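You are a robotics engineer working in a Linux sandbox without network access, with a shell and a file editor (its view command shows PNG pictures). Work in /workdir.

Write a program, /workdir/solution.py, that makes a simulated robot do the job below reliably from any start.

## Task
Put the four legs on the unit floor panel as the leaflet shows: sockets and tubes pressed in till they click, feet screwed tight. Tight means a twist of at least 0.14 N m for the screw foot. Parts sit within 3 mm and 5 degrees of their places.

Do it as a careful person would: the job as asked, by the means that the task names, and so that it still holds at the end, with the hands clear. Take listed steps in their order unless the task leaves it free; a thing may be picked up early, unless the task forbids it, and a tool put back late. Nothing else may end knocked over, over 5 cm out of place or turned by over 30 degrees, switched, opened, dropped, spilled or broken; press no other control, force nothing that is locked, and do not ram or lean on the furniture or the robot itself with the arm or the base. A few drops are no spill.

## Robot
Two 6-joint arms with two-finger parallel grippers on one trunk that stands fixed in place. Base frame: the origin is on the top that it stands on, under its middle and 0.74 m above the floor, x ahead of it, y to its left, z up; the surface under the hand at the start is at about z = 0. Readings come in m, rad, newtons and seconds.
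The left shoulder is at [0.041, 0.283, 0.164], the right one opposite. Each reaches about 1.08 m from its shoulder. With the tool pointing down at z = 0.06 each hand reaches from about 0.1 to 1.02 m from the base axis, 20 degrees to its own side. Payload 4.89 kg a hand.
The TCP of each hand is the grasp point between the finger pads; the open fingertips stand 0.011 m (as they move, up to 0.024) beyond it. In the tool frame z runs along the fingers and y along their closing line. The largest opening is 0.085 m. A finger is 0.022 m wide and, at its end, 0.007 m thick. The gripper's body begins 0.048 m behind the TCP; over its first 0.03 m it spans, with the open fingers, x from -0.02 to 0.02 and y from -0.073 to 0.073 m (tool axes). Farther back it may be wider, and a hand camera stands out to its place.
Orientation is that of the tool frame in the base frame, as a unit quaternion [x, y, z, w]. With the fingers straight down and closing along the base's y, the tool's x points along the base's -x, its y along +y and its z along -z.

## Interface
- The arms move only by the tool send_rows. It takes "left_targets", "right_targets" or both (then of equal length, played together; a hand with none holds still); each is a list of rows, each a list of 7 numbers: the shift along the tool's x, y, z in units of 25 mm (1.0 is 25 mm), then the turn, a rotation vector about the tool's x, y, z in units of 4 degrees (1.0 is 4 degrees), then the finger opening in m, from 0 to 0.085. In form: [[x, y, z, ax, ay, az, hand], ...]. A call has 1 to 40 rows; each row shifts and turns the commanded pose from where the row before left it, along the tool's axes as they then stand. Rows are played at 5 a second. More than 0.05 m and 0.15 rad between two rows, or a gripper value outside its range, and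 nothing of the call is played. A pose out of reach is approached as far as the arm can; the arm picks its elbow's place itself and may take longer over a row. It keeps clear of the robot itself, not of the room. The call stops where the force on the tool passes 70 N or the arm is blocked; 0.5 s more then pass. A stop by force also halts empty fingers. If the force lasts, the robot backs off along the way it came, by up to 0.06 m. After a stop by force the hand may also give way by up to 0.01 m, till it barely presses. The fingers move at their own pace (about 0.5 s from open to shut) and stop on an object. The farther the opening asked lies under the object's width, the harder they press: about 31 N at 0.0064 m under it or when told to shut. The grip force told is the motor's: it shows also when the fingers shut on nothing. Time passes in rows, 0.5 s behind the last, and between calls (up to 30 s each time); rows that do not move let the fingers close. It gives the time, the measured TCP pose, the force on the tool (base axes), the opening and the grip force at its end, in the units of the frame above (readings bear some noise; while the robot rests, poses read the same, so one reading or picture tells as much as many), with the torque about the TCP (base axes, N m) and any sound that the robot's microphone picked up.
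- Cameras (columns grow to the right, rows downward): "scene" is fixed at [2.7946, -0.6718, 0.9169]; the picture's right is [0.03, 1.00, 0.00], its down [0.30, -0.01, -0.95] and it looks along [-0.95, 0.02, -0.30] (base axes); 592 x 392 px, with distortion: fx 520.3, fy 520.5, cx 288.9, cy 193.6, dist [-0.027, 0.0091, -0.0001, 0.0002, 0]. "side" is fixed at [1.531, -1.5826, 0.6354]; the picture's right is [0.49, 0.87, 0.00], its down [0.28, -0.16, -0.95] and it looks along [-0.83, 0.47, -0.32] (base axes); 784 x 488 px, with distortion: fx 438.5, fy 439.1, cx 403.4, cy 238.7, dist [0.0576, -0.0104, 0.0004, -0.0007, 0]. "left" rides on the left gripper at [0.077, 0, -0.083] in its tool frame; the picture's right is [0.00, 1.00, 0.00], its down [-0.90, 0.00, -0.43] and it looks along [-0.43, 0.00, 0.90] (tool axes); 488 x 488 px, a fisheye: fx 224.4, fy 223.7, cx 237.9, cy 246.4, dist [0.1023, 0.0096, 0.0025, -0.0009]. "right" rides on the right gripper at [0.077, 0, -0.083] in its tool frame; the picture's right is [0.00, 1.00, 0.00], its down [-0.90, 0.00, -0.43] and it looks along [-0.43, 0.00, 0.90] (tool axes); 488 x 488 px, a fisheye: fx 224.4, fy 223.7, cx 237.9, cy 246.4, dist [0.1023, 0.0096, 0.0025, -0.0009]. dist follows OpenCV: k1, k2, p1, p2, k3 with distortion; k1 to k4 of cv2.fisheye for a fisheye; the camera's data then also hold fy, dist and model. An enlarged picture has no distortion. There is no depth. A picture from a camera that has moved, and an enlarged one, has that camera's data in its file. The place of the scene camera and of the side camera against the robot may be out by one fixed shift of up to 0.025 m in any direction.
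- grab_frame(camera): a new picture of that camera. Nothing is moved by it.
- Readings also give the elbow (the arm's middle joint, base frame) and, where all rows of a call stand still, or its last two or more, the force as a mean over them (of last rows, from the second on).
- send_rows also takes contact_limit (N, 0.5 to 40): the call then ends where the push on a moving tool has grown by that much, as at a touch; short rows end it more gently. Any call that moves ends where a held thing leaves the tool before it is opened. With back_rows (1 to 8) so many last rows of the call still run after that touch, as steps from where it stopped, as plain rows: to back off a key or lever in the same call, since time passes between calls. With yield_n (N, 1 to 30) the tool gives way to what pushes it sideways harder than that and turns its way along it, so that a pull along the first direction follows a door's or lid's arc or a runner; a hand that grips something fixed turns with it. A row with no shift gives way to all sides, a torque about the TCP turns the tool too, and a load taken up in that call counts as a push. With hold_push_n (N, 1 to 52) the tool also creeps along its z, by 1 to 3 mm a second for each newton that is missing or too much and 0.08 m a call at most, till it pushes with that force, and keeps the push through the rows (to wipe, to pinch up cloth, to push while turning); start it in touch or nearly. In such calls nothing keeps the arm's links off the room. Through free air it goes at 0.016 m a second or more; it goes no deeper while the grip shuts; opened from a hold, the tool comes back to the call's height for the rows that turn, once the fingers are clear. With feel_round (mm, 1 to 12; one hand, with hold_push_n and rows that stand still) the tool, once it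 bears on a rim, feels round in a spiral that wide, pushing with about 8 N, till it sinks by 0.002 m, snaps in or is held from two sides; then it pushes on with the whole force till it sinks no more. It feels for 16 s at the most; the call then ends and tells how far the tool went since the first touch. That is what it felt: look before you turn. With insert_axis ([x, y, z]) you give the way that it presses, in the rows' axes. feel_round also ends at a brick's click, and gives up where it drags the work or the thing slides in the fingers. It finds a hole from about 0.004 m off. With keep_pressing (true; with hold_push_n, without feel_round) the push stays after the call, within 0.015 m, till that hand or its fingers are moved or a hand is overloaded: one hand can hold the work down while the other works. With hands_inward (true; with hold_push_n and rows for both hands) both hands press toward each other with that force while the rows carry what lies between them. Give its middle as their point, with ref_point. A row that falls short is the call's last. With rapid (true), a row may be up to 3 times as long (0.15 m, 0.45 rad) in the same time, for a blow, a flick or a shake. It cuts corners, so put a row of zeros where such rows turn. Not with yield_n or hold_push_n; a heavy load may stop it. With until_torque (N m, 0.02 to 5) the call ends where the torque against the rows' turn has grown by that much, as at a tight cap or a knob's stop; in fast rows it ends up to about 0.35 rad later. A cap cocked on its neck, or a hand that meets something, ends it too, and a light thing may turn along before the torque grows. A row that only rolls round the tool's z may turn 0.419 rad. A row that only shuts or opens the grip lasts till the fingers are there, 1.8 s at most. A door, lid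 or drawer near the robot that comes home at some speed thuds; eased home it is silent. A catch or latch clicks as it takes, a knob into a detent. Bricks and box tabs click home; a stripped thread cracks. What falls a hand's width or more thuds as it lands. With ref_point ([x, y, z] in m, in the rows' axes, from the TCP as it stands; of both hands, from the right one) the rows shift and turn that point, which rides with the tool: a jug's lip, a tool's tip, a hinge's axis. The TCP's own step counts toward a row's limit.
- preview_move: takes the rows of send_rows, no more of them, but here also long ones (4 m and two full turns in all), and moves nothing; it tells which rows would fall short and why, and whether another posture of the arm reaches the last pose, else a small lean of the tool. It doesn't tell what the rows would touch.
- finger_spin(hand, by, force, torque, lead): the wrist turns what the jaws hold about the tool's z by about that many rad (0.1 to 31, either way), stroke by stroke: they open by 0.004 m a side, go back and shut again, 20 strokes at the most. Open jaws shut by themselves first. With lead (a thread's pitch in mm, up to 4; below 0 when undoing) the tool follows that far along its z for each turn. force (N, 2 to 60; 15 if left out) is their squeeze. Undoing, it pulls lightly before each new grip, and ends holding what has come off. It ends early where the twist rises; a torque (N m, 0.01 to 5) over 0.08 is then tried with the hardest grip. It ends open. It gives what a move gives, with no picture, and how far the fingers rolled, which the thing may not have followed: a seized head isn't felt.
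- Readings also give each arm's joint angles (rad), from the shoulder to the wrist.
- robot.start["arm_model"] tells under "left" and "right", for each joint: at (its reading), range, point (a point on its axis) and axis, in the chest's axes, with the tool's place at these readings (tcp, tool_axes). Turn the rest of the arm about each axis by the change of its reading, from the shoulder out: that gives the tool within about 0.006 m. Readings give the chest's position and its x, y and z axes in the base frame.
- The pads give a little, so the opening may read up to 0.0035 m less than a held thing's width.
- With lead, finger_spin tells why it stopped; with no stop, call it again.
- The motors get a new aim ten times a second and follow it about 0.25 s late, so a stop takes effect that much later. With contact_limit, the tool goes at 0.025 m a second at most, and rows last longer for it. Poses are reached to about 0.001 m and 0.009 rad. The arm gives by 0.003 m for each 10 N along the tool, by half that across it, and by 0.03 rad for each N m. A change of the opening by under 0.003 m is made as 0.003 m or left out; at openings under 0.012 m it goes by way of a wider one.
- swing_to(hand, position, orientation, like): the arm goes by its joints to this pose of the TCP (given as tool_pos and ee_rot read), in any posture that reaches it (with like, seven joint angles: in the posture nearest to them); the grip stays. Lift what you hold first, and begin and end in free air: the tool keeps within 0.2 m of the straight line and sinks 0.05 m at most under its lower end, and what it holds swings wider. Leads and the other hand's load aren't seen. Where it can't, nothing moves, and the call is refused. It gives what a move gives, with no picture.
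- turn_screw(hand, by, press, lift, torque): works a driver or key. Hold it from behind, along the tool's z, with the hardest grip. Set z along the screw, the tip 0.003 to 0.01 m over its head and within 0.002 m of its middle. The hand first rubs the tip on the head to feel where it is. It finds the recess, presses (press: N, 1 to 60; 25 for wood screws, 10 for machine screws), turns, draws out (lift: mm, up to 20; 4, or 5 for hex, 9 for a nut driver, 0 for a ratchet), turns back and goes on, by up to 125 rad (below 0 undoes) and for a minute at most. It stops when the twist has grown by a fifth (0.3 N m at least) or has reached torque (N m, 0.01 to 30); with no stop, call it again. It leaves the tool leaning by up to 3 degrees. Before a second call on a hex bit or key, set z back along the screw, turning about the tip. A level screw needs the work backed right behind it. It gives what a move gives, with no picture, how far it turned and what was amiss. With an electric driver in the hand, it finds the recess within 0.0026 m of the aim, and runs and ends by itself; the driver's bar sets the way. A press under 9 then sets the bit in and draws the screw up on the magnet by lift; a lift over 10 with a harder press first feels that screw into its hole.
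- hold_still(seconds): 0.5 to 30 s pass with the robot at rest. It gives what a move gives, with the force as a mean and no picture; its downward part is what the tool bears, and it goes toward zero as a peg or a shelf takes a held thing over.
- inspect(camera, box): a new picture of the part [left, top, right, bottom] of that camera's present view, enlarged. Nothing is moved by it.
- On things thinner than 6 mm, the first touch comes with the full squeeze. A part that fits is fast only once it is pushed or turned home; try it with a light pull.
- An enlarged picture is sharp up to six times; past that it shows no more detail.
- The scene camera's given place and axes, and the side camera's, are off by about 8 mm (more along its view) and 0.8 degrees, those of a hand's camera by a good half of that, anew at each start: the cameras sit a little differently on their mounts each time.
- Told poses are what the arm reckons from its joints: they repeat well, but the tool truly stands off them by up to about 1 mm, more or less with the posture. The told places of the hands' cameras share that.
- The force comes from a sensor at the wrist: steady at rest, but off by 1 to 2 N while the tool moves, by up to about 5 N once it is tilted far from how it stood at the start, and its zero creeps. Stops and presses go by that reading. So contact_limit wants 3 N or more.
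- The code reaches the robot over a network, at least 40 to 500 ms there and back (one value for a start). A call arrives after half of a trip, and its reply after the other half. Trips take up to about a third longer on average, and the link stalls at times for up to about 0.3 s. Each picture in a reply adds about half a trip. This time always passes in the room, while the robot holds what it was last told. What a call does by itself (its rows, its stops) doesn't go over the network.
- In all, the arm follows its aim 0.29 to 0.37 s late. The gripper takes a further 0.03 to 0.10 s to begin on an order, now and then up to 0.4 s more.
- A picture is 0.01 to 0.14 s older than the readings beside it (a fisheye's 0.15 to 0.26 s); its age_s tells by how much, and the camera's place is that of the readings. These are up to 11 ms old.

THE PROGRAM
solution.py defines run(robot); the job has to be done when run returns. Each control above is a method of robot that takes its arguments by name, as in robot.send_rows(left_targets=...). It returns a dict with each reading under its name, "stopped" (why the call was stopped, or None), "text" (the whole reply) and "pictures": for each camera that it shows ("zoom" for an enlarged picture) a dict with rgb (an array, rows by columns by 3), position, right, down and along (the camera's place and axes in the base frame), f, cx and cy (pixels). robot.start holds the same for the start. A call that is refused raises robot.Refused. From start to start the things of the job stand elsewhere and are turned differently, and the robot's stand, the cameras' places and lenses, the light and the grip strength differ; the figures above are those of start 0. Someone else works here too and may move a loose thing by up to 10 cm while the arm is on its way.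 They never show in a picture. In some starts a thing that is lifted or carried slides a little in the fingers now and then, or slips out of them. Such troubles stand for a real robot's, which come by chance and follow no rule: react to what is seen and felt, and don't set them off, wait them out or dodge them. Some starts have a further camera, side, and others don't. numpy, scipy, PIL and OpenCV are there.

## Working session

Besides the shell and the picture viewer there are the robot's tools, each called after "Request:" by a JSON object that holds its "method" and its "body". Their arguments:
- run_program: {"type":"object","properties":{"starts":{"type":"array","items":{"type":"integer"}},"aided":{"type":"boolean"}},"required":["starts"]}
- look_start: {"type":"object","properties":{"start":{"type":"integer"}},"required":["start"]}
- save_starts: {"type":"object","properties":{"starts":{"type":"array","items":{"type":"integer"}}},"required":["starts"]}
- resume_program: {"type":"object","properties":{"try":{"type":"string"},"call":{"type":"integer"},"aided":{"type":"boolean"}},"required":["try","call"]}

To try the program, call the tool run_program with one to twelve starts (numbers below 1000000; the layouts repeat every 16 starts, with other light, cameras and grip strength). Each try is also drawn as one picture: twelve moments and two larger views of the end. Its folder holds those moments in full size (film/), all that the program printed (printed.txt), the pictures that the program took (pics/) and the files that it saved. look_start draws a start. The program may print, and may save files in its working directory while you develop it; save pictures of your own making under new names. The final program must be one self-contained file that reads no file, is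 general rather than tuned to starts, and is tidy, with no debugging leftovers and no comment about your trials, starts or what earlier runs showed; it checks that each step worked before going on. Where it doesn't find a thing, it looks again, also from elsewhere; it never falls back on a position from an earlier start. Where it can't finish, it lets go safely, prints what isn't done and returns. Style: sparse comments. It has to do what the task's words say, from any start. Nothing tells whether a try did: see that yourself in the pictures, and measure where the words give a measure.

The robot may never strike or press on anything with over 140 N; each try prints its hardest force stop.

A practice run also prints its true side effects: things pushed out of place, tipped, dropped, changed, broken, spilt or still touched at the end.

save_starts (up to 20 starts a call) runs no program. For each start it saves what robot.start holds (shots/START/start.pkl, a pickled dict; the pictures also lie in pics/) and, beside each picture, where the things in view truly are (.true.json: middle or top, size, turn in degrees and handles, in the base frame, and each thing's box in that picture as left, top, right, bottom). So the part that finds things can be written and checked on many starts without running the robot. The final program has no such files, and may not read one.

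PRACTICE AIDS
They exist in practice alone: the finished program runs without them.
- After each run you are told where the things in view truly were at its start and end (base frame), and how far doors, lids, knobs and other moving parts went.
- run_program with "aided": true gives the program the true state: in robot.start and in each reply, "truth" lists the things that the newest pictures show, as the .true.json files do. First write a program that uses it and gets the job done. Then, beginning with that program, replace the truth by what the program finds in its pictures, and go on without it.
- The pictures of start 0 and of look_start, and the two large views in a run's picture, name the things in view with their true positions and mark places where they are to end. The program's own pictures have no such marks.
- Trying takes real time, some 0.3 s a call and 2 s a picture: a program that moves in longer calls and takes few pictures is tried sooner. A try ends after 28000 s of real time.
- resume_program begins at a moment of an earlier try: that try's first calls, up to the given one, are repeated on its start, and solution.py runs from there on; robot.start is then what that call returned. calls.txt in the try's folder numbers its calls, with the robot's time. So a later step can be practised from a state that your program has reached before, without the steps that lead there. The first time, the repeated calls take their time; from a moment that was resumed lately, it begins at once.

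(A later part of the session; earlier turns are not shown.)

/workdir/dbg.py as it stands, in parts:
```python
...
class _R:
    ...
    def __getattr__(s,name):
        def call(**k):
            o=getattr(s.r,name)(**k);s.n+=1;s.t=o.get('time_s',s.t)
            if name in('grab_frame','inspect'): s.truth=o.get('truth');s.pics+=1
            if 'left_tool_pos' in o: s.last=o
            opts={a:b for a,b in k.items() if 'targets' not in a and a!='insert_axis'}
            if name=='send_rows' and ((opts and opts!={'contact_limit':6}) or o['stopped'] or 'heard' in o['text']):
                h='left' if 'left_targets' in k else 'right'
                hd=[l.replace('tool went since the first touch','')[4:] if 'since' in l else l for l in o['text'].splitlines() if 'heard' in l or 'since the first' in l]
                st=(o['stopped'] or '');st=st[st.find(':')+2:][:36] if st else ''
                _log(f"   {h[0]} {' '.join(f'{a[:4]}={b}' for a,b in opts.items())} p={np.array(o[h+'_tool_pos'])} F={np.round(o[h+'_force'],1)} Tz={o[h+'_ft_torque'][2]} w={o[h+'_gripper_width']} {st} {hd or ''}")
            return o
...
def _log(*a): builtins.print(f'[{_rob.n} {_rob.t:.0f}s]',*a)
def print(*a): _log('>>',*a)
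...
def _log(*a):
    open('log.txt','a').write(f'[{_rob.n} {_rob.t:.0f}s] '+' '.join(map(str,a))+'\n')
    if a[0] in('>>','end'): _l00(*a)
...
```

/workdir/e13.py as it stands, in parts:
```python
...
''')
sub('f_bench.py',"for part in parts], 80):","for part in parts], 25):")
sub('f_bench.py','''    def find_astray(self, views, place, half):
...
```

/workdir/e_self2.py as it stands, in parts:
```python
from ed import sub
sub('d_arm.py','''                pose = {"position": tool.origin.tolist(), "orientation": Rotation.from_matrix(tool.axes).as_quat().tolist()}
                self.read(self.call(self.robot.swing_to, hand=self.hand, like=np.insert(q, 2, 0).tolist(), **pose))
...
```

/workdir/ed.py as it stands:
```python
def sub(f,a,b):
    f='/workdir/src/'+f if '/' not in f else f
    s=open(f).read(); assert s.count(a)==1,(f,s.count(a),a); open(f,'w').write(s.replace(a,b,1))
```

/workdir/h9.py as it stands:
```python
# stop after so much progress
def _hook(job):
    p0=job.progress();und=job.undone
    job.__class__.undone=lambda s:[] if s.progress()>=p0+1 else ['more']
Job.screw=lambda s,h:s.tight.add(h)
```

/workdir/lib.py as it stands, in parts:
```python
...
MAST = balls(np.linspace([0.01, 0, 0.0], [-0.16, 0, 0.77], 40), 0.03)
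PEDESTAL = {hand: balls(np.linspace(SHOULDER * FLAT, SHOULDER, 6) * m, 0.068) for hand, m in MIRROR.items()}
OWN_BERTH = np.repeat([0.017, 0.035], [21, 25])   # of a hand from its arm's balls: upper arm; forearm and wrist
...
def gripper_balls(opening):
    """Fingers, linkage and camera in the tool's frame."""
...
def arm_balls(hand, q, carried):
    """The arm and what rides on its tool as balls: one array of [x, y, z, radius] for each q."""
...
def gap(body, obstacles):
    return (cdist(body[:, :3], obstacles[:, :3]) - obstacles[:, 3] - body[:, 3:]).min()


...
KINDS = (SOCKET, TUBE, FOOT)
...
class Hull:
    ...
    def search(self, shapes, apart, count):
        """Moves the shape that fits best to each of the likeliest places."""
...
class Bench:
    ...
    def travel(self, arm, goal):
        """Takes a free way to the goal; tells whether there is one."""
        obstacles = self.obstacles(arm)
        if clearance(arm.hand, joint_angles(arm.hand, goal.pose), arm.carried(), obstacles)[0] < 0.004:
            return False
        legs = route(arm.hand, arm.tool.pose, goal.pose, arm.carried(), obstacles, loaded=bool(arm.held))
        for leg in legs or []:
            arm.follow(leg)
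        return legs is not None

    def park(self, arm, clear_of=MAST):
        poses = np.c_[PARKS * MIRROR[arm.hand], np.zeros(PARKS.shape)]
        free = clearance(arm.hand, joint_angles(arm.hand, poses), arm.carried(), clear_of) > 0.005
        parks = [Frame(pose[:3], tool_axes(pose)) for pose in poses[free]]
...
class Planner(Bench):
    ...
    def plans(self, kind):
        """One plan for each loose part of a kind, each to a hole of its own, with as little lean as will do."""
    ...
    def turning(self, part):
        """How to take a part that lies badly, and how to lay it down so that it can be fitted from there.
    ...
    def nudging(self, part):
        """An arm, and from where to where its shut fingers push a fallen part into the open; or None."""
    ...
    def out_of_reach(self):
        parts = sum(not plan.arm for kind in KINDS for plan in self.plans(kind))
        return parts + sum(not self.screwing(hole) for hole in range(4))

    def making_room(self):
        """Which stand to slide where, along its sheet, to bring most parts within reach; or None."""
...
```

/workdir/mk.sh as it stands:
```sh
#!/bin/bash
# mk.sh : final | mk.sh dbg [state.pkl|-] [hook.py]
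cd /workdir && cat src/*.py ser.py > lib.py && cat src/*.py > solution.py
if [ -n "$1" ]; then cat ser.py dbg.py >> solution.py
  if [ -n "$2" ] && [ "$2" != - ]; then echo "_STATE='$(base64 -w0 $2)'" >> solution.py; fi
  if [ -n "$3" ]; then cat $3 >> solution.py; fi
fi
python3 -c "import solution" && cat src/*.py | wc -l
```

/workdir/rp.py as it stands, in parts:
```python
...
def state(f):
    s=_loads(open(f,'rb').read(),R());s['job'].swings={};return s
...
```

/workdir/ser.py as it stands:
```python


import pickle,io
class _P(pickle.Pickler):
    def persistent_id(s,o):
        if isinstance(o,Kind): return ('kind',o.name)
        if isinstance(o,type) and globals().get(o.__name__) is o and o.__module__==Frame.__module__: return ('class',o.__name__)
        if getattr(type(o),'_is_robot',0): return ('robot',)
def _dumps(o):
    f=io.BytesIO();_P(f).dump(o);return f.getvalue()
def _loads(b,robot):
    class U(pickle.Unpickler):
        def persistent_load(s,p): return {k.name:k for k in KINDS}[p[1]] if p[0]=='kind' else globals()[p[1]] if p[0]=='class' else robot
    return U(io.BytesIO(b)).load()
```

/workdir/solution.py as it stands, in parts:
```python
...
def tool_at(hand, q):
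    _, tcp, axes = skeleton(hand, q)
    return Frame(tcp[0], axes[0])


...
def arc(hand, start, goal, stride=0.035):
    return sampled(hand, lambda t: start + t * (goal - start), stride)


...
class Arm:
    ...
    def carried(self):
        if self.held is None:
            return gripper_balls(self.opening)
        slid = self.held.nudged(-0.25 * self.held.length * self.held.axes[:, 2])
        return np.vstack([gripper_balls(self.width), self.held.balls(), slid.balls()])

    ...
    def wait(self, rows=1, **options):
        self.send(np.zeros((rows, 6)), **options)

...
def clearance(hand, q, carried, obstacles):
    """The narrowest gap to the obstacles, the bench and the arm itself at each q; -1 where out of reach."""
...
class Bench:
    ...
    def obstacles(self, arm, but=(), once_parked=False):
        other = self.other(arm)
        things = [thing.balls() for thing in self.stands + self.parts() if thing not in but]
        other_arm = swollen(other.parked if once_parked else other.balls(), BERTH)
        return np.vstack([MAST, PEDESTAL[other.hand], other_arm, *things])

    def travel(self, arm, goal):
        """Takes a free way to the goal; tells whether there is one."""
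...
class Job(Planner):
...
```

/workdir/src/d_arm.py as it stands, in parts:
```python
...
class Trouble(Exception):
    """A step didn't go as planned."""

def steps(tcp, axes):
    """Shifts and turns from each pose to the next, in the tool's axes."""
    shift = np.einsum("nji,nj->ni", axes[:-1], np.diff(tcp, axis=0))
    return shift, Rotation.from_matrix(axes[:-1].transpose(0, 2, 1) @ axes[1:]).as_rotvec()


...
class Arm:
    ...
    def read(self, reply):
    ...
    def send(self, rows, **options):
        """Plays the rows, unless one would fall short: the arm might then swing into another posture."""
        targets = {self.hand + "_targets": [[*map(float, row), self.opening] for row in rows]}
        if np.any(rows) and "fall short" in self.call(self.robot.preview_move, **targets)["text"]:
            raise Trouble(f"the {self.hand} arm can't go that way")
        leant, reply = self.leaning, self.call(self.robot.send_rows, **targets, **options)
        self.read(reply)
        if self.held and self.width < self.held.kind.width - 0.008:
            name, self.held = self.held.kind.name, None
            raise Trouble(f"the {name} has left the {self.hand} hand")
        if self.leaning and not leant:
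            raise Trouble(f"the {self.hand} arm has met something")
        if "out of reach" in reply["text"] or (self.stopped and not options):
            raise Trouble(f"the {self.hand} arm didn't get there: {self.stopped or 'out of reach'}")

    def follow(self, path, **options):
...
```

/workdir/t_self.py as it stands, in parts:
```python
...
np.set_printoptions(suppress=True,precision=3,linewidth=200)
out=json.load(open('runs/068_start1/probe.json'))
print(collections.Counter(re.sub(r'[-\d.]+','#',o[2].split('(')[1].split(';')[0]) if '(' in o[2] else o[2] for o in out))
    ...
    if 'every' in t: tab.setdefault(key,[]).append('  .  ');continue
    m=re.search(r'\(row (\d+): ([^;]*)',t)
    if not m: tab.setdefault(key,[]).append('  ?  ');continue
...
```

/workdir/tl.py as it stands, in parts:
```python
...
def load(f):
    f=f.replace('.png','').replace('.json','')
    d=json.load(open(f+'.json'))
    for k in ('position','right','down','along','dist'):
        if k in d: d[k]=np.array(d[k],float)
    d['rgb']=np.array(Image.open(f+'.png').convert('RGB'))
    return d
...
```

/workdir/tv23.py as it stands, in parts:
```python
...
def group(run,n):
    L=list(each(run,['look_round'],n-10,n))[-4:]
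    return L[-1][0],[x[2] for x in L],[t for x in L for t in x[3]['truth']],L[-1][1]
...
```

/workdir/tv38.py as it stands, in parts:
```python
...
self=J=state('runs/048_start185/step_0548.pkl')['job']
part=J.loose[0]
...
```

```bash
cd /workdir && cat > t_self2.py <<'E'
from lib import *
import json,re,collections,sys
np.set_printoptions(suppress=True,precision=2,linewidth=200)
out=json.load(open(sys.argv[1]+'/probe.json'))
print(collections.Counter(re.sub(r'[-\d.]+','#',o[3].split('(')[1].split(';')[0]) if '(' in o[3] else o[3] for o in out))
idx=np.cumsum([0,5,16,5,14,6,5,7]);names=['sh','up','el','fo','w1','w2','ha']
def near(hand,q,op,oq):
    b=arm_balls(hand,q,gripper_balls(op))[0];oh='left' if hand=='right' else 'right'
    P={n:b[idx[i]:idx[i+1]] for i,n in enumerate(names)};P['fi']=b[idx[7]:-2]
    O={'mast':MAST,'oped':PEDESTAL[oh],'oarm':arm_balls(oh,np.array(oq),gripper_balls(0.085))[0]}
    d={(p,o):gap(P[p],O[o]) for p in P for o in O}
    for p in ('fi','ha','w2','w1'):
        for o in ('sh','up'): d[p,o]=gap(P[p],P[o])
        d[p,'ped']=gap(P[p],PEDESTAL[hand])
    for o in('el','fo','w1'): d['fi',o]=gap(P['fi'],P[o])
    return sorted((round(v*1000),k) for k,v in d.items())
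cnt=collections.defaultdict(list);okc=collections.defaultdict(list)
for hand,op,path,t,oq in out:
    path=np.array(path);m=re.search(r'\(row (\d+): ([^;]*)',t)
    if m:
        r=int(m.group(1))-1;n=near(hand,path[r],op,oq);cnt[n[0][1],m.group(2)[-12:]].append((n[0][0],n[1],hand[0],op,r))
    else: n=near(hand,path[-1],op,oq);okc[n[0][1]].append(n[0][0])
for k,v in cnt.items(): print(k,len(v),sorted(v)[-6:])
print({k:(len(v),min(v)) for k,v in okc.items()})
E
python3 t_self2.py runs/069_start11
```

```text
Counter({'every row is in reach': 851, "row #: the arm would meet the robot's body": 40, 'row #: the arm would meet the other arm': 7, 'row #: joint # at its end ': 3})
(('fi', 'mast'), "robot's body") 2 [(7, (42, ('ha', 'mast')), 'l', 0.064, 39), (10, (36, ('ha', 'mast')), 'l', 0.064, 38)]
(('fi', 'sh'), "robot's body") 21 [(31, (43, ('fi', 'up')), 'l', 0.043, 39), (34, (44, ('fi', 'up')), 'r', 0.043, 38), (34, (44, ('fi', 'up')), 'r', 0.043, 38), (39, (48, ('fi', 'up')), 'r', 0.043, 37), (43, (53, ('fi', 'up')), 'r', 0.0, 38), (56, (63, ('fi', 'ped')), 'l', 0.0, 37)]
(('fi', 'w1'), "robot's body") 7 [(38, (41, ('fi', 'fo')), 'r', 0.0, 39), (39, (41, ('fi', 'fo')), 'l', 0.0, 39), (39, (41, ('fi', 'fo')), 'r', 0.0, 39), (39, (41, ('fi', 'fo')), 'r', 0.0, 39), (40, (42, ('fi', 'fo')), 'l', 0.0, 39), (40, (42, ('fi', 'fo')), 'l', 0.0, 39)]
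(('fi', 'up'), "robot's body") 5 [(22, (34, ('fi', 'sh')), 'l', 0.085, 39), (23, (30, ('fi', 'sh')), 'r', 0.085, 39), (28, (31, ('fi', 'sh')), 'l', 0.0, 39), (28, (34, ('fi', 'sh')), 'r', 0.064, 38), (36, (43, ('fi', 'sh')), 'r', 0.0, 37)]
(('ha', 'oarm'), 'he other arm') 4 [(39, (48, ('w2', 'oarm')), 'r', 0.064, 28), (42, (56, ('w2', 'oarm')), 'r', 0.0, 39), (44, (49, ('w2', 'oarm')), 'l', 0.085, 35), (52, (75, ('w2', 'oarm')), 'l', 0.064, 27)]
(('fi', 'ped'), 'he shoulder)') 1 [(39, (46, ('fi', 'sh')), 'l', 0.043, 38)]
(('fi', 'oarm'), 'he other arm') 3 [(44, (65, ('ha', 'oarm')), 'r', 0.0, 39), (45, (93, ('ha', 'oarm')), 'l', 0.043, 39), (61, (78, ('ha', 'oarm')), 'l', 0.0, 38)]
(('fi', 'ped'), "robot's body") 3 [(22, (38, ('fi', 'sh')), 'r', 0.064, 39), (27, (30, ('fi', 'sh')), 'l', 0.0, 39), (34, (35, ('fi', 'sh')), 'r', 0.0, 38)]
(('el', 'mast'), "robot's body") 2 [(5, (16, ('fo', 'mast')), 'r', 0.043, 30), (11, (22, ('fo', 'mast')), 'r', 0.0, 28)]
(('fi', 'fo'), 'he shoulder)') 1 [(95, (109, ('fi', 'w1')), 'r', 0.043, 18)]
(('el', 'mast'), 'he shoulder)') 1 [(6, (18, ('fo', 'mast')), 'r', 0.0, 34)]
{('fi', 'w1'): (620, 38), ('fi', 'sh'): (37, 20), ('fi', 'fo'): (35, 38), ('fi', 'oarm'): (27, 39), ('fi', 'ped'): (32, 20), ('w2', 'mast'): (21, 5), ('w2', 'oarm'): (5, 60), ('ha', 'mast'): (14, 5), ('el', 'mast'): (19, 3), ('ha', 'oarm'): (9, 38), ('ha', 'up'): (1, 87), ('w2', 'up'): (1, 101), ('fi', 'up'): (23, 21), ('fi', 'mast'): (3, 6), ('ha', 'sh'): (2, 78), ('up', 'mast'): (2, 96)}
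```

```bash
cd /workdir && cat > e_self3.py <<'E'
from ed import sub
sub('d_arm.py','''def steps(tcp, axes):''','''class Barred(Trouble):
    """The robot wouldn't get through a move, which has therefore been left out."""


def steps(tcp, axes):''')
sub('d_arm.py','''            raise Trouble(f"the {self.hand} arm can't go that way")''','''            raise Barred(f"the {self.hand} arm can't go that way")''')
sub('f_bench.py','''        for leg in legs or []:
            arm.follow(leg)
        return legs is not None
''','''        try:
            for leg in legs or []:
                arm.follow(leg)
        except Barred:
            return False
        return legs is not None
''')
E
python3 e_self3.py && ./mk.sh dbg && cat > t_cmp.py <<'E'
from rp import *
import lib,sys
new=lib.OWN_BERTH.copy();old=new[:21]
def both(f):
    out=[]
    for v in (old,new):
        lib.OWN_BERTH=v;out.append(f())
    return out
seen={}
for d in sorted(glob.glob('/workdir/runs/0*_start*')):
    n=int(d.split('start')[1]);st=sorted(glob.glob(d+'/step_*.pkl'))
    if len(st)>=10 and int(os.path.basename(d)[:3])>=40: seen[n%16]=st
for k in sorted(seen)[int(sys.argv[1])::2]:
    J=state(seen[k][1])['job']
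    def f():
        J.swings={}
        P=[p for kind in KINDS for p in J.plans(kind)]
        n=J.out_of_reach();r=n and J.making_room()
        return ' '.join('%s%d'%(p.arm.hand[0],np.degrees(p.lean)) if p.arm else '--' for p in P),round(sum(p.cost for p in P if p.arm),1),n,r and np.round(r[1].origin[:2],2).tolist()
    a,b=both(f);print(k,'SAME' if a==b else 'DIFF',a,'' if a==b else b,flush=True)
E
(python3 t_cmp.py 0 > v/c0.txt &) ; python3 t_cmp.py 1 > v/c1.txt; sleep 20; cat v/c0.txt v/c1.txt
```

```text
1703
0 SAME ('l35 l35 -- -- l0 l0 l35 -- l0 l0 l0 l0', np.float64(8.0), 3, [0.43, -0.46]) 
2 DIFF ('l25 r-14 -- -- l0 r-14 l0 r-45 l0 l0 r0 l0', np.float64(9.5), 2, [0.39, -0.53]) ('l25 r-14 -- -- l0 r-14 l0 r-45 l0 l0 r0 l0', np.float64(9.8), 2, [0.39, -0.53])
4 SAME ('l14 r0 l-45 r25 l0 l0 l14 l-45 l0 l0 l0 l0', np.float64(14.3), 0, 0) 
6 SAME ('l14 l14 l-45 l-45 l25 l0 l0 l45 l0 l0 l0 l0', np.float64(16.3), 0, 0) 
1 SAME ('r0 l14 r14 l35 l0 l0 l14 l-35 l0 l0 l0 l0', np.float64(10.2), 0, 0) 
3 SAME ('r0 l14 l35 r25 l0 l14 l0 l45 l0 l0 l0 l0', np.float64(12.6), 0, 0) 
5 SAME ('l14 l14 l35 l-45 l0 l0 l14 l45 l0 l0 l0 l0', np.float64(15.0), 0, 0) 
7 SAME ('l14 l14 l35 l35 l0 l14 l0 l-35 l0 l0 l0 l0', np.float64(12.3), 0, 0) 
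9 SAME ('l0 l0 r0 r0 l0 l0 l0 r14 l-14 l0 l-14 l-25', np.float64(5.6), 0, 0) 
11 SAME ('r0 r0 r0 r0 r0 l14 r25 r14 l0 r0 r0 r0', np.float64(9.3), 0, 0) 
13 SAME ('l0 l0 l0 r0 l0 l0 l0 l0 l-14 l0 l-25 l-14', np.float64(5.0), 0, 0) 
15 SAME ('l0 l0 r0 r0 l0 l0 l0 l14 l-14 l0 l-14 l-25', np.float64(4.9), 0, 0) 
```

```bash
cd /workdir && sleep 30; tail -4 v/c0.txt; cat > t_cmp2.py <<'E'
from rp import *
import lib,sys
new=lib.OWN_BERTH.copy();old=new[:21]
fs=[f for f in sorted(glob.glob('/workdir/runs/05[0-5]_start*/step_*.pkl'))]
n=0
for f in fs[int(sys.argv[1])::2]:
    try: J=state(f)['job']
    except Exception: continue
    if not J.explored or J.in_doubt or J.working.held or any(a.held for a in J.arms): continue
    fallen=[p for p in J.loose if p.fallen]
    if not fallen: continue
    kind=KINDS[min(map(len,J.legs))];out=[]
    for v in (old,new):
        lib.OWN_BERTH=v;J.swings={}
        P=[p for p in J.plans(kind) if p.part.fallen]
        r=[]
        for p in P:
            if p.arm: r.append('%s%d/%.1f'%(p.arm.hand[0],round(np.degrees(p.lean)),p.cost));continue
            t=J.turning(p.part)[0]
            r.append('turn %s%d/%.1f'%(t.arm.hand[0],round(np.degrees(t.lean)),t.cost) if t else 'nudge' if J.nudging(p.part) else 'NONE')
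        out.append(r)
    n+=1
    if out[0]!=out[1]: print(f[14:],out,flush=True)
print('states',n)
E
(timeout 560 python3 t_cmp2.py 0 > v/c0.txt 2>&1 &) ; timeout 530 python3 t_cmp2.py 1 > v/c1.txt 2>&1; cat v/c0.txt v/c1.txt
```

```text
4 SAME ('l14 r0 l-45 r25 l0 l0 l14 l-45 l0 l0 l0 l0', np.float64(14.3), 0, 0) 
6 SAME ('l14 l14 l-45 l-45 l25 l0 l0 l45 l0 l0 l0 l0', np.float64(16.3), 0, 0) 
8 SAME ('l14 l14 l-45 l-45 l0 l14 l0 l45 l0 l0 l0 l0', np.float64(15.9), 0, 0) 
10 SAME ('l0 l0 r0 r0 l0 l0 l0 l14 l-14 l-14 l0 l-25', np.float64(5.1), 0, 0) 
052_start179/step_0313.pkl [['l35/2.1'], ['r35/2.2']]
053_start192/step_0256.pkl [['r45/2.8'], ['r45/2.7']]
053_start193/step_0403.pkl [['l-25/1.4'], ['l-25/1.2']]
055_start199/step_0227.pkl [['l-60/3.1'], ['l-60/3.2']]
055_start202/step_0234.pkl [['r45/7.0'], ['turn l-90/0.7']]
055_start202/step_0255.pkl [['r45/9.5'], ['turn l-90/0.7']]
055_start202/step_0313.pkl [['r45/5.7'], ['turn l-90/0.3']]
055_start205/step_0614.pkl [['r-25/2.0'], ['r-35/2.0']]
states 73
12 SAME ('l14 l14 l25 l25 l0 l0 l14 l-35 l0 l0 l0 l0', np.float64(9.0), 0, 0) 
14 SAME ('l25 l25 -- -- l0 l0 l25 -- l0 l0 l0 l0', np.float64(5.8), 3, [0.36, -0.52]) 
050_start177/step_0531.pkl [['l60/3.6'], ['l60/3.7']]
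051_start176/step_0343.pkl [['turn l120/2.6'], ['turn l135/1.6']]
052_start178/step_0325.pkl [['l45/3.3'], ['l60/3.4']]
053_start192/step_0477.pkl [['turn r135/0.7'], ['turn r-135/1.2']]
053_start192/step_0517.pkl [['r-35/1.5'], ['r-35/1.6']]
053_start196/step_0296.pkl [['r-60/3.9'], ['r60/4.1']]
053_start196/step_0567.pkl [['l25/1.7'], ['l35/1.9']]
055_start195/step_0286.pkl [['l25/2.4'], ['l35/2.5']]
055_start197/step_0245.pkl [['l-60/9.7'], ['l-60/9.8']]
055_start197/step_0420.pkl [['turn r120/1.3'], ['turn r120/1.4']]
055_start197/step_0461.pkl [['r-60/2.8'], ['l-35/3.0']]
055_start197/step_0563.pkl [['turn r120/2.6'], ['turn r120/4.5']]
055_start197/step_0604.pkl [['r-45/1.8'], ['r-45/1.7']]
055_start198/step_0301.pkl [['l-35/1.6'], ['l-35/1.5']]
055_start199/step_0173.pkl [['l-60/3.5'], ['l-60/3.6']]
055_start200/step_0247.pkl [['l-60/6.9'], ['l-60/7.0']]
```

```bash
cd /workdir && cat v/c0.txt | tail -3; cat h10.py; echo ----; cat h7.py; echo ----; cat sm.sh; ./mk.sh dbg - h10.py
```

```text
states 73
12 SAME ('l14 l14 l25 l25 l0 l0 l14 l-35 l0 l0 l0 l0', np.float64(9.0), 0, 0) 
14 SAME ('l25 l25 -- -- l0 l0 l25 -- l0 l0 l0 l0', np.float64(5.8), 3, [0.36, -0.52]) 
# test hook: drop parts on purpose, shortly before they arrive over their hole
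_P_DROP={'socket':0.15,'tube':0.4,'foot':0.9};_drop={'at':None};_rng=None
_pk=Job.pick
def _pick(s,p):
    global _rng,_job
    _job=s
    if _rng is None: _rng=np.random.default_rng(int(abs(s.arms[0].mount[0])*1e7))
    _drop['at']=None
    if not p.part.fallen and _rng.random()<_P_DROP[p.part.kind.name]: _drop['at']=_rng.uniform(0.03,0.075)
    _pk(s,p)
Job.pick=_pick
_fo=Arm.follow
def _follow(s,path,**o):
    if s.held and _drop['at'] is not None and not o and not np.isnan(path).any():
        mids=np.array([tool_at(s.hand,q).carrying(s.held).middle for q in path])
        d=cdist(mids[:,:2],_job.panel.placed(Panel.holes)[:,:2]).min(1)
        near=np.flatnonzero(d[1:37]<_drop['at'])
        if len(near):
            k=int(near[0])+1;_drop['at']=None
            if k>1: _fo(s,path[:k+1])
            _log('>> DROP',s.held.kind.name,s.tool.carrying(s.held).middle)
            s.call(s.robot.send_rows,**{s.hand+'_targets':[[0,0,0,0,0,0,min(s.width+0.02,.085)]]*2})
            name,s.held=s.held.kind.name,None
            raise Trouble(f'the {name} has left')
    _fo(s,path,**o)
Arm.follow=_follow
Job.screw=lambda s,h:s.tight.add(h)
----
# test hook: drop parts on purpose, in mid-move
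_P_DROP={'socket':0.25,'tube':0.5,'foot':0.5};_drop={'at':None};_rng=None
_pk=Job.pick
def _pick(s,p):
    global _rng
    if _rng is None: _rng=np.random.default_rng(int(abs(s.arms[0].mount[0])*1e7))
    _drop['at']=None
    if not p.part.fallen and _rng.random()<_P_DROP[p.part.kind.name]: _drop['at']=_rng.uniform(0.02,0.4)
    _pk(s,p)
Job.pick=_pick
_fo=Arm.follow
def _follow(s,path,**o):
    if s.held and _drop['at'] is not None and not o and not np.isnan(path).any():
        d=np.r_[0,np.cumsum(np.linalg.norm(np.diff(skeleton(s.hand,path)[1],axis=0),axis=1))]
        if d[-1]>_drop['at']:
            k=min(int(np.searchsorted(d,_drop['at'])),36);_drop['at']=None
            _,tcp,axes=skeleton(s.hand,path[1:k+4])
            shift,turn=steps(np.vstack([s.tool.origin,tcp]),np.concatenate([[s.tool.axes],axes]))
            op=[0 if n<k-1 else min(s.width+0.02,.085) for n in range(len(shift))]
            _log('>> DROP',s.held.kind.name,tool_at(s.hand,path[k]).carrying(s.held).middle)
            s.call(s.robot.send_rows,**{s.hand+'_targets':np.c_[shift/0.025,np.degrees(turn)/4,op].tolist()})
            name,s.held=s.held.kind.name,None
            raise Trouble(f'the {name} has left')
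        _drop['at']-=d[-1]
    _fo(s,path,**o)
Arm.follow=_follow
Job.screw=lambda s,h:s.tight.add(h)
_pk2=Job.pick
def _pick2(s,p):
    _pk2(s,p)
    if _rng.random()<0.04:
        d=_rng.uniform(0.02,0.1)*heading(np.float64(_rng.uniform(0,7)));s.panel=s.panel.nudged(d,_rng.uniform(-.2,.2)*UP);_log('>>','PANEL',d)
Job.pick=_pick2
----
#!/bin/bash
for d in "$@"; do f=$d/log.txt; echo "== $d: snaps $(grep -c snap $f) feel $(grep -c 'feel=' $f) push8 $(grep -c 'hold=8 p' $f) tight $(grep 'feel_height' $f | awk '{printf $4" "}') $(tail -n1 $f)"; grep -E '>>|corrected|Traceback|Error|lay |survey|heard.*(thud|crack)' $f | cut -c1-220; done
1703
```

```bash
cd /workdir && sed -i -E 's/^( +)s\.call\((s\.robot\.send_rows,.*)\)$/\1s.read(s.call(\2))/' h7.py h10.py && grep -n "s.call" h7.py h10.py h9.py; python3 - <<'E'
s=open('/workdir/dbg.py').read()
if 'BARRED' not in s:
    s=s.replace("            if 'left_tool_pos' in o: s.last=o\n","            if 'left_tool_pos' in o: s.last=o\n            if name=='preview_move' and 'fall short' in o['text']: _log('>>','BARRED',o['text'][:230],[f.name for f in traceback.extract_stack()][-8:-2])\n")
    open('/workdir/dbg.py','w').write(s)
E
./mk.sh dbg - h10.py
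```

```text
h7.py:21:            s.read(s.call(s.robot.send_rows,**{s.hand+'_targets':np.c_[shift/0.025,np.degrees(turn)/4,op].tolist()}))
h10.py:22:            s.read(s.call(s.robot.send_rows,**{s.hand+'_targets':[[0,0,0,0,0,0,min(s.width+0.02,.085)]]*2}))
1703
```

Request:
{"method": "run_program", "body": {"starts": [226,224,233,228], "aided": true}}

```text
start 226: the program ran to its end; ended at 1924 s after 1011 calls; force stops 0; side effects: none; picture: runs/070_start226/film.png
truly, at the start (base frame, m): unit floor panel middle [0.502, -0.163, 0.009], turned 147.0 degrees; leg socket middle [0.731, -0.441, 0.032], turned 132.0 degrees; leg tube middle [0.871, -0.313, 0.059], turned 132.0 degrees; screw foot middle [0.293, -0.011, 0.037], turned 135.0 degrees; leg socket middle [0.664, -0.367, 0.032], turned 132.0 degrees; leg tube middle [0.428, 0.124, 0.059], turned 135.0 degrees; screw foot middle [0.223, 0.06, 0.037], turned 135.0 degrees; leg socket middle [0.799, -0.379, 0.032], turned 132.0 degrees; leg tube middle [0.804, -0.239, 0.059], turned 132.0 degrees; screw foot middle [0.359, 0.054, 0.037], turned 135.0 degrees; leg socket middle [0.732, -0.305, 0.032], turned 132.0 degrees; leg tube middle [0.357, 0.194, 0.059], turned 135.0 degrees; screw foot middle [0.288, 0.125, 0.037], turned 135.0 degrees; unit floor parts board middle [0.771, -0.337, 0.013], turned 132.0 degrees; unit floor leaflet middle [0.332, -0.453, 0.133], turned 133.0 degrees; unit floor parts board middle [0.329, 0.095, 0.023], turned 135.0 degrees
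truly, at the end (base frame, m): unit floor panel middle [0.502, -0.162, 0.009], turned 147.0 degrees; leg socket middle [0.374, -0.193, 0.027], turned 153.0 degrees; leg tube middle [0.524, -0.292, 0.074], turned 101.0 degrees; screw foot middle [0.524, -0.292, 0.128], turned 136.0 degrees; leg socket middle [0.478, -0.034, 0.027], turned 175.0 degrees; leg tube middle [0.478, -0.034, 0.074], turned 119.0 degrees; screw foot middle [0.374, -0.193, 0.128], turned -94.0 degrees; leg socket middle [0.524, -0.292, 0.027], turned 133.0 degrees; leg tube middle [0.628, -0.133, 0.074], turned -73.0 degrees; screw foot middle [0.478, -0.034, 0.128], turned -77.0 degrees; leg socket middle [0.628, -0.133, 0.027], turned 148.0 degrees; leg tube middle [0.374, -0.193, 0.074], turned 89.0 degrees; screw foot middle [0.628, -0.133, 0.128], turned 99.0 degrees
truly, parts that move: brown spares box left lid wing turns from 90 (shut) to 0 (open) degrees: 0 at the start, 0 to 0 on the way, 0 at the end; brown spares box tuck flap turns from 90 (shut) to 0 (open) degrees: -0 at the start, -0 to -0 on the way, -0 at the end
[158 302s] >> the socket has left
[233 445s] >> the socket has left
[354 656s] >> the tube has left
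[429 798s] >> the tube has left
[573 1065s] >> the foot has left
[648 1209s] >> the foot has left
[721 1346s] >> the foot has left
[865 1640s] >> the foot has left
[1011 1924s] >> done
[1011 1924s] end

start 224: the program ran to its end; ended at 2005 s after 1105 calls; force stops 0; side effects: none; picture: runs/070_start224/film.png
truly, at the start (base frame, m): unit floor panel middle [0.522, -0.13, 0.009], turned 129.0 degrees; leg socket middle [0.732, -0.463, 0.032], turned 126.0 degrees; leg tube middle [0.886, -0.353, 0.059], turned 126.0 degrees; screw foot middle [0.293, -0.011, 0.037], turned 135.0 degrees; leg socket middle [0.673, -0.382, 0.032], turned 126.0 degrees; leg tube middle [0.428, 0.124, 0.059], turned 135.0 degrees; screw foot middle [0.223, 0.06, 0.037], turned 135.0 degrees; leg socket middle [0.806, -0.41, 0.032], turned 126.0 degrees; leg tube middle [0.828, -0.271, 0.059], turned 126.0 degrees; screw foot middle [0.359, 0.054, 0.037], turned 135.0 degrees; leg socket middle [0.748, -0.328, 0.032], turned 126.0 degrees; leg tube middle [0.357, 0.194, 0.059], turned 135.0 degrees; screw foot middle [0.288, 0.125, 0.037], turned 135.0 degrees; unit floor leaflet middle [0.298, -0.334, 0.133], turned 142.0 degrees; unit floor parts board middle [0.329, 0.095, 0.023], turned 135.0 degrees
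truly, at the end (base frame, m): unit floor panel middle [0.523, -0.13, 0.009], turned 129.0 degrees; leg socket middle [0.506, -0.261, 0.027], turned 142.0 degrees; leg tube middle [0.506, -0.261, 0.074], turned 142.0 degrees; screw foot middle [0.506, -0.261, 0.128], turned 134.0 degrees; leg socket middle [0.392, -0.121, 0.027], turned 156.0 degrees; leg tube middle [0.539, -0.001, 0.074], turned -122.0 degrees; screw foot middle [0.392, -0.121, 0.128], turned 131.0 degrees; leg socket middle [0.653, -0.14, 0.027], turned 156.0 degrees; leg tube middle [0.653, -0.14, 0.074], turned 141.0 degrees; screw foot middle [0.539, -0.001, 0.128], turned 142.0 degrees; leg socket middle [0.539, -0.001, 0.027], turned 156.0 degrees; leg tube middle [0.392, -0.121, 0.074], turned 77.0 degrees; screw foot middle [0.653, -0.14, 0.128], turned -59.0 degrees
truly, parts that move: brown spares box tuck flap turns from 90 (shut) to 0 (open) degrees: -0 at the start, -0 to -0 on the way, -0 at the end; brown spares box left lid wing turns from 90 (shut) to 0 (open) degrees: 0 at the start, 0 to 0 on the way, 0 at the end; brown spares box lid turns from 90 (shut) to 0 (open) degrees: -0 at the start, -0 to -0 on the way, -0 at the end
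[293 504s] >> the tube has left
[396 682s] >> the tube has left
[587 1033s] >> the foot has left
[664 1175s] >> the foot has left
[834 1509s] >> the foot has left
[910 1637s] >> the foot has left
[1105 2005s] >> done
[1105 2005s] end

start 233: the program ran to its end; ended at 1365 s after 719 calls; force stops 0; side effects: none; picture: runs/070_start233/film.png
truly, at the start (base frame, m): unit floor panel middle [0.521, 0.14, 0.009], turned 140.0 degrees; leg socket middle [0.743, -0.184, 0.032], turned 129.0 degrees; leg tube middle [0.89, -0.064, 0.059], turned 129.0 degrees; screw foot middle [0.289, 0.279, 0.037], turned 131.0 degrees; leg socket middle [0.679, -0.107, 0.032], turned 129.0 degrees; leg tube middle [0.432, 0.404, 0.059], turned 131.0 degrees; screw foot middle [0.223, 0.355, 0.037], turned 131.0 degrees; leg socket middle [0.814, -0.126, 0.032], turned 129.0 degrees; leg tube middle [0.826, 0.014, 0.059], turned 129.0 degrees; screw foot middle [0.358, 0.34, 0.037], turned 131.0 degrees; leg socket middle [0.75, -0.049, 0.032], turned 129.0 degrees; leg tube middle [0.366, 0.48, 0.059], turned 131.0 degrees; screw foot middle [0.292, 0.415, 0.037], turned 131.0 degrees; unit floor leaflet middle [0.29, -0.118, 0.133], turned 152.0 degrees
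truly, at the end (base frame, m): unit floor panel middle [0.521, 0.139, 0.009], turned 139.0 degrees; leg socket middle [0.527, 0.007, 0.027], turned 142.0 degrees; leg tube middle [0.527, 0.007, 0.074], turned 179.0 degrees; screw foot middle [0.527, 0.007, 0.128], turned 101.0 degrees; leg socket middle [0.39, 0.124, 0.027], turned 128.0 degrees; leg tube middle [0.514, 0.269, 0.074], turned 115.0 degrees; screw foot middle [0.39, 0.124, 0.128], turned 108.0 degrees; leg socket middle [0.651, 0.151, 0.027], turned 143.0 degrees; leg tube middle [0.651, 0.151, 0.074], turned 129.0 degrees; screw foot middle [0.651, 0.151, 0.128], turned 158.0 degrees; leg socket middle [0.514, 0.269, 0.027], turned 144.0 degrees; leg tube middle [0.39, 0.124, 0.074], turned 161.0 degrees; screw foot middle [0.514, 0.269, 0.128], turned 46.0 degrees
truly, parts that move: brown spares box left lid wing turns from 90 (shut) to 0 (open) degrees: 0 at the start, 0 to 0 on the way, 0 at the end; brown spares box tuck flap turns from 90 (shut) to 0 (open) degrees: -0 at the start, -0 to -0 on the way, -0 at the end
[222 392s] >> the tube has left
[407 761s] >> the tube has left
[489 917s] >> the foot has left
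[562 1062s] >> the foot has left
[657 1238s] >> the foot has left
[719 1364s] >> done
[719 1364s] end

start 228: the program ran to its end; ended at 1481 s after 877 calls; force stops 0; side effects: none; picture: runs/070_start228/film.png
truly, at the start (base frame, m): unit floor panel middle [0.55, -0.032, 0.009], turned 133.0 degrees; leg socket middle [0.74, -0.376, 0.032], turned 133.0 degrees; leg tube middle [0.878, -0.246, 0.059], turned 133.0 degrees; screw foot middle [0.286, 0.068, 0.037], turned 133.0 degrees; leg socket middle [0.671, -0.304, 0.032], turned 133.0 degrees; leg tube middle [0.425, 0.197, 0.059], turned 133.0 degrees; screw foot middle [0.218, 0.141, 0.037], turned 133.0 degrees; leg socket middle [0.807, -0.313, 0.032], turned 133.0 degrees; leg tube middle [0.809, -0.173, 0.059], turned 133.0 degrees; screw foot middle [0.353, 0.131, 0.037], turned 133.0 degrees; leg socket middle [0.738, -0.241, 0.032], turned 133.0 degrees; leg tube middle [0.357, 0.271, 0.059], turned 133.0 degrees; screw foot middle [0.285, 0.204, 0.037], turned 133.0 degrees; unit floor leaflet middle [0.297, -0.318, 0.133], turned 120.0 degrees; unit floor parts board middle [0.325, 0.173, 0.023], turned 133.0 degrees; unit floor parts board middle [0.778, -0.271, 0.013], turned 133.0 degrees
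truly, at the end (base frame, m): unit floor panel middle [0.548, -0.032, 0.009], turned 133.0 degrees; leg socket middle [0.54, -0.164, 0.027], turned 43.0 degrees; leg tube middle [0.679, -0.033, 0.074], turned 164.0 degrees; screw foot middle [0.417, -0.033, 0.128], turned 136.0 degrees; leg socket middle [0.417, -0.033, 0.027], turned 164.0 degrees; leg tube middle [0.417, -0.033, 0.074], turned 99.0 degrees; screw foot middle [0.54, -0.164, 0.128], turned -96.0 degrees; leg socket middle [0.679, -0.033, 0.027], turned 149.0 degrees; leg tube middle [0.54, -0.164, 0.074], turned 84.0 degrees; screw foot middle [0.555, 0.097, 0.128], turned 122.0 degrees; leg socket middle [0.555, 0.097, 0.027], turned 161.0 degrees; leg tube middle [0.555, 0.097, 0.074], turned 119.0 degrees; screw foot middle [0.679, -0.033, 0.128], turned 51.0 degrees
truly, parts that move: brown spares box tuck flap turns from 90 (shut) to 0 (open) degrees: -0 at the start, -0 to -0 on the way, -0 at the end
[220 340s] >> the tube has left
[319 503s] >> the tube has left
[477 779s] >> the foot has left
[550 903s] >> the foot has left
[623 1027s] >> the foot has left
[664 1110s] >> the foot isn't where it was
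[814 1374s] >> the foot has left
[877 1481s] >> done
[877 1481s] end
```

```bash
cd /workdir && cat src/*.py > solution.py && cat >> solution.py <<'E'

def run(robot):
    np.set_printoptions(suppress=True,precision=3,linewidth=200)
    job=Job(robot);arm=job.arms[1];arm.opening=0.064
    stop=np.array([0.817,0.288,2.267,2.95,2.62,-1.97]);goal=arm.joints+(stop-arm.joints)*13/12
    print('clearance of that goal',clearance('right',goal,arm.carried(),job.obstacles(arm)),'travel',job.travel(arm,tool_at('right',goal)))
    try: arm.follow(arc('right',arm.joints,goal))
    except Barred as b: print('barred:',b)
    arm.wait();print('joints now',arm.joints)
E
```

```text
(no output)
```

Request:
{"method": "resume_program", "body": {"try": "060_start5010", "call": 207}}

```text
start 5010: the program ran to its end; ended at 490 s after 2 calls; force stops 0; side effects: none; picture: runs/071_start5010/film.png
truly, at the start (base frame, m): unit floor panel middle [0.502, -0.163, 0.009], turned 147.0 degrees; leg socket middle [0.731, -0.441, 0.032], turned 132.0 degrees; leg tube middle [0.871, -0.313, 0.059], turned 132.0 degrees; screw foot middle [0.293, -0.011, 0.037], turned 135.0 degrees; leg socket middle [0.664, -0.367, 0.032], turned 132.0 degrees; leg tube middle [0.428, 0.124, 0.059], turned 135.0 degrees; screw foot middle [0.223, 0.06, 0.037], turned 135.0 degrees; leg socket middle [0.799, -0.379, 0.032], turned 132.0 degrees; leg tube middle [0.804, -0.239, 0.059], turned 132.0 degrees; screw foot middle [0.359, 0.054, 0.037], turned 135.0 degrees; leg socket middle [0.732, -0.305, 0.032], turned 132.0 degrees; leg tube middle [0.357, 0.194, 0.059], turned 135.0 degrees; screw foot middle [0.288, 0.125, 0.037], turned 135.0 degrees; unit floor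 parts board middle [0.771, -0.337, 0.013], turned 132.0 degrees; unit floor leaflet middle [0.332, -0.453, 0.133], turned 133.0 degrees; unit floor parts board middle [0.329, 0.095, 0.023], turned 135.0 degrees
truly, at the end (base frame, m): unit floor panel middle [0.502, -0.163, 0.009], turned 147.0 degrees; leg socket middle [0.525, -0.293, 0.027], turned 146.0 degrees; leg tube middle [0.872, -0.313, 0.059], turned 132.0 degrees; screw foot middle [0.293, -0.011, 0.037], turned 135.0 degrees; leg socket middle [0.489, -0.16, 0.044], turned 26.0 degrees; leg tube middle [0.428, 0.124, 0.059], turned 135.0 degrees; screw foot middle [0.223, 0.06, 0.037], turned 135.0 degrees; leg socket middle [0.629, -0.134, 0.027], turned 148.0 degrees; leg tube middle [0.804, -0.239, 0.059], turned 132.0 degrees; screw foot middle [0.359, 0.054, 0.037], turned 135.0 degrees; leg socket middle [0.732, -0.305, 0.032], turned 132.0 degrees; leg tube middle [0.357, 0.194, 0.059], turned 135.0 degrees; screw foot middle [0.288, 0.125, 0.037], turned 135.0 degrees
clearance of that goal [-0.017] travel False
barred: the right arm can't go that way
joints now [ 0.232 -0.061  1.909  2.697  2.251 -1.306]
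```

```bash
cd /workdir && rm -rf src_v6 && cp -r src src_v6 && ./mk.sh && cp solution.py v/final_candidate6.py && md5sum solution.py && grep -c "_log\|pickle\|open(" solution.py; diff <(cat src_v5/*.py) solution.py
```

```text
1703
2e8e40499406dcdc206f5368932b48c1  solution.py
0
101c101
< ROOT_BALLS = 21   # so many of an arm's balls make its shoulder and upper arm
---
> OWN_BERTH = np.repeat([0.017, 0.035], [21, 25])   # of a hand from its arm's balls: upper arm; forearm and wrist
625a626,629
> class Barred(Trouble):
>     """The robot wouldn't get through a move, which has therefore been left out."""
> 
> 
672c676
<         self.leaning, self.short = "leant on" in reply["text"], "out of reach" in reply["text"]
---
>         self.leaning = "leant on" in reply["text"]
686c690
<             self.read(control(**arguments))
---
>             return control(**arguments)
691,693c695,700
<         rows = [[*map(float, row), self.opening] for row in rows]
<         leant = self.leaning
<         self.call(self.robot.send_rows, **{self.hand + "_targets": rows}, **options)
---
>         """Plays the rows, unless one would fall short: the arm might then swing into another posture."""
>         targets = {self.hand + "_targets": [[*map(float, row), self.opening] for row in rows]}
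>         if np.any(rows) and "fall short" in self.call(self.robot.preview_move, **targets)["text"]:
>             raise Barred(f"the {self.hand} arm can't go that way")
>         leant, reply = self.leaning, self.call(self.robot.send_rows, **targets, **options)
>         self.read(reply)
699c706
<         if self.short or (self.stopped and not options):
---
>         if "out of reach" in reply["text"] or (self.stopped and not options):
744,745c751,753
<                 self.call(self.robot.swing_to, hand=self.hand, like=np.insert(q, 2, 0).tolist(),
<                           position=tool.origin.tolist(), orientation=Rotation.from_matrix(tool.axes).as_quat().tolist())
---
>                 self.read(self.call(self.robot.swing_to, hand=self.hand, position=tool.origin.tolist(),
>                                     orientation=Rotation.from_matrix(tool.axes).as_quat().tolist(),
>                                     like=np.insert(q, 2, 0).tolist()))
771c779,781
<         itself = [gap(body[-len(carried):], np.vstack([body[:ROOT_BALLS], PEDESTAL[hand]])) - 0.017 for body in bodies]
---
>         own = bodies[:, :len(OWN_BERTH)] + OWN_BERTH[:, None] * [0, 0, 0, 1]
>         pedestal = swollen(PEDESTAL[hand], OWN_BERTH[0])
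>         itself = [gap(body[-len(carried):], np.vstack([links, pedestal])) for body, links in zip(bodies, own)]
895,896c905,909
<         for leg in legs or []:
<             arm.follow(leg)
---
>         try:
>             for leg in legs or []:
>                 arm.follow(leg)
>         except Barred:
>             return False
1620d1632
<         hemmed_in = arm.short
1626,1627d1637
<         if hemmed_in:
<             arm.move(arm.tool.nudged(MIRROR[arm.hand] * [0, -0.04, 0]), stride=0.005, contact_limit=6)
1636c1646
<                 if arm is self.working or arm.short or arm.leaning:
---
>                 if arm is self.working or arm.leaning:
```

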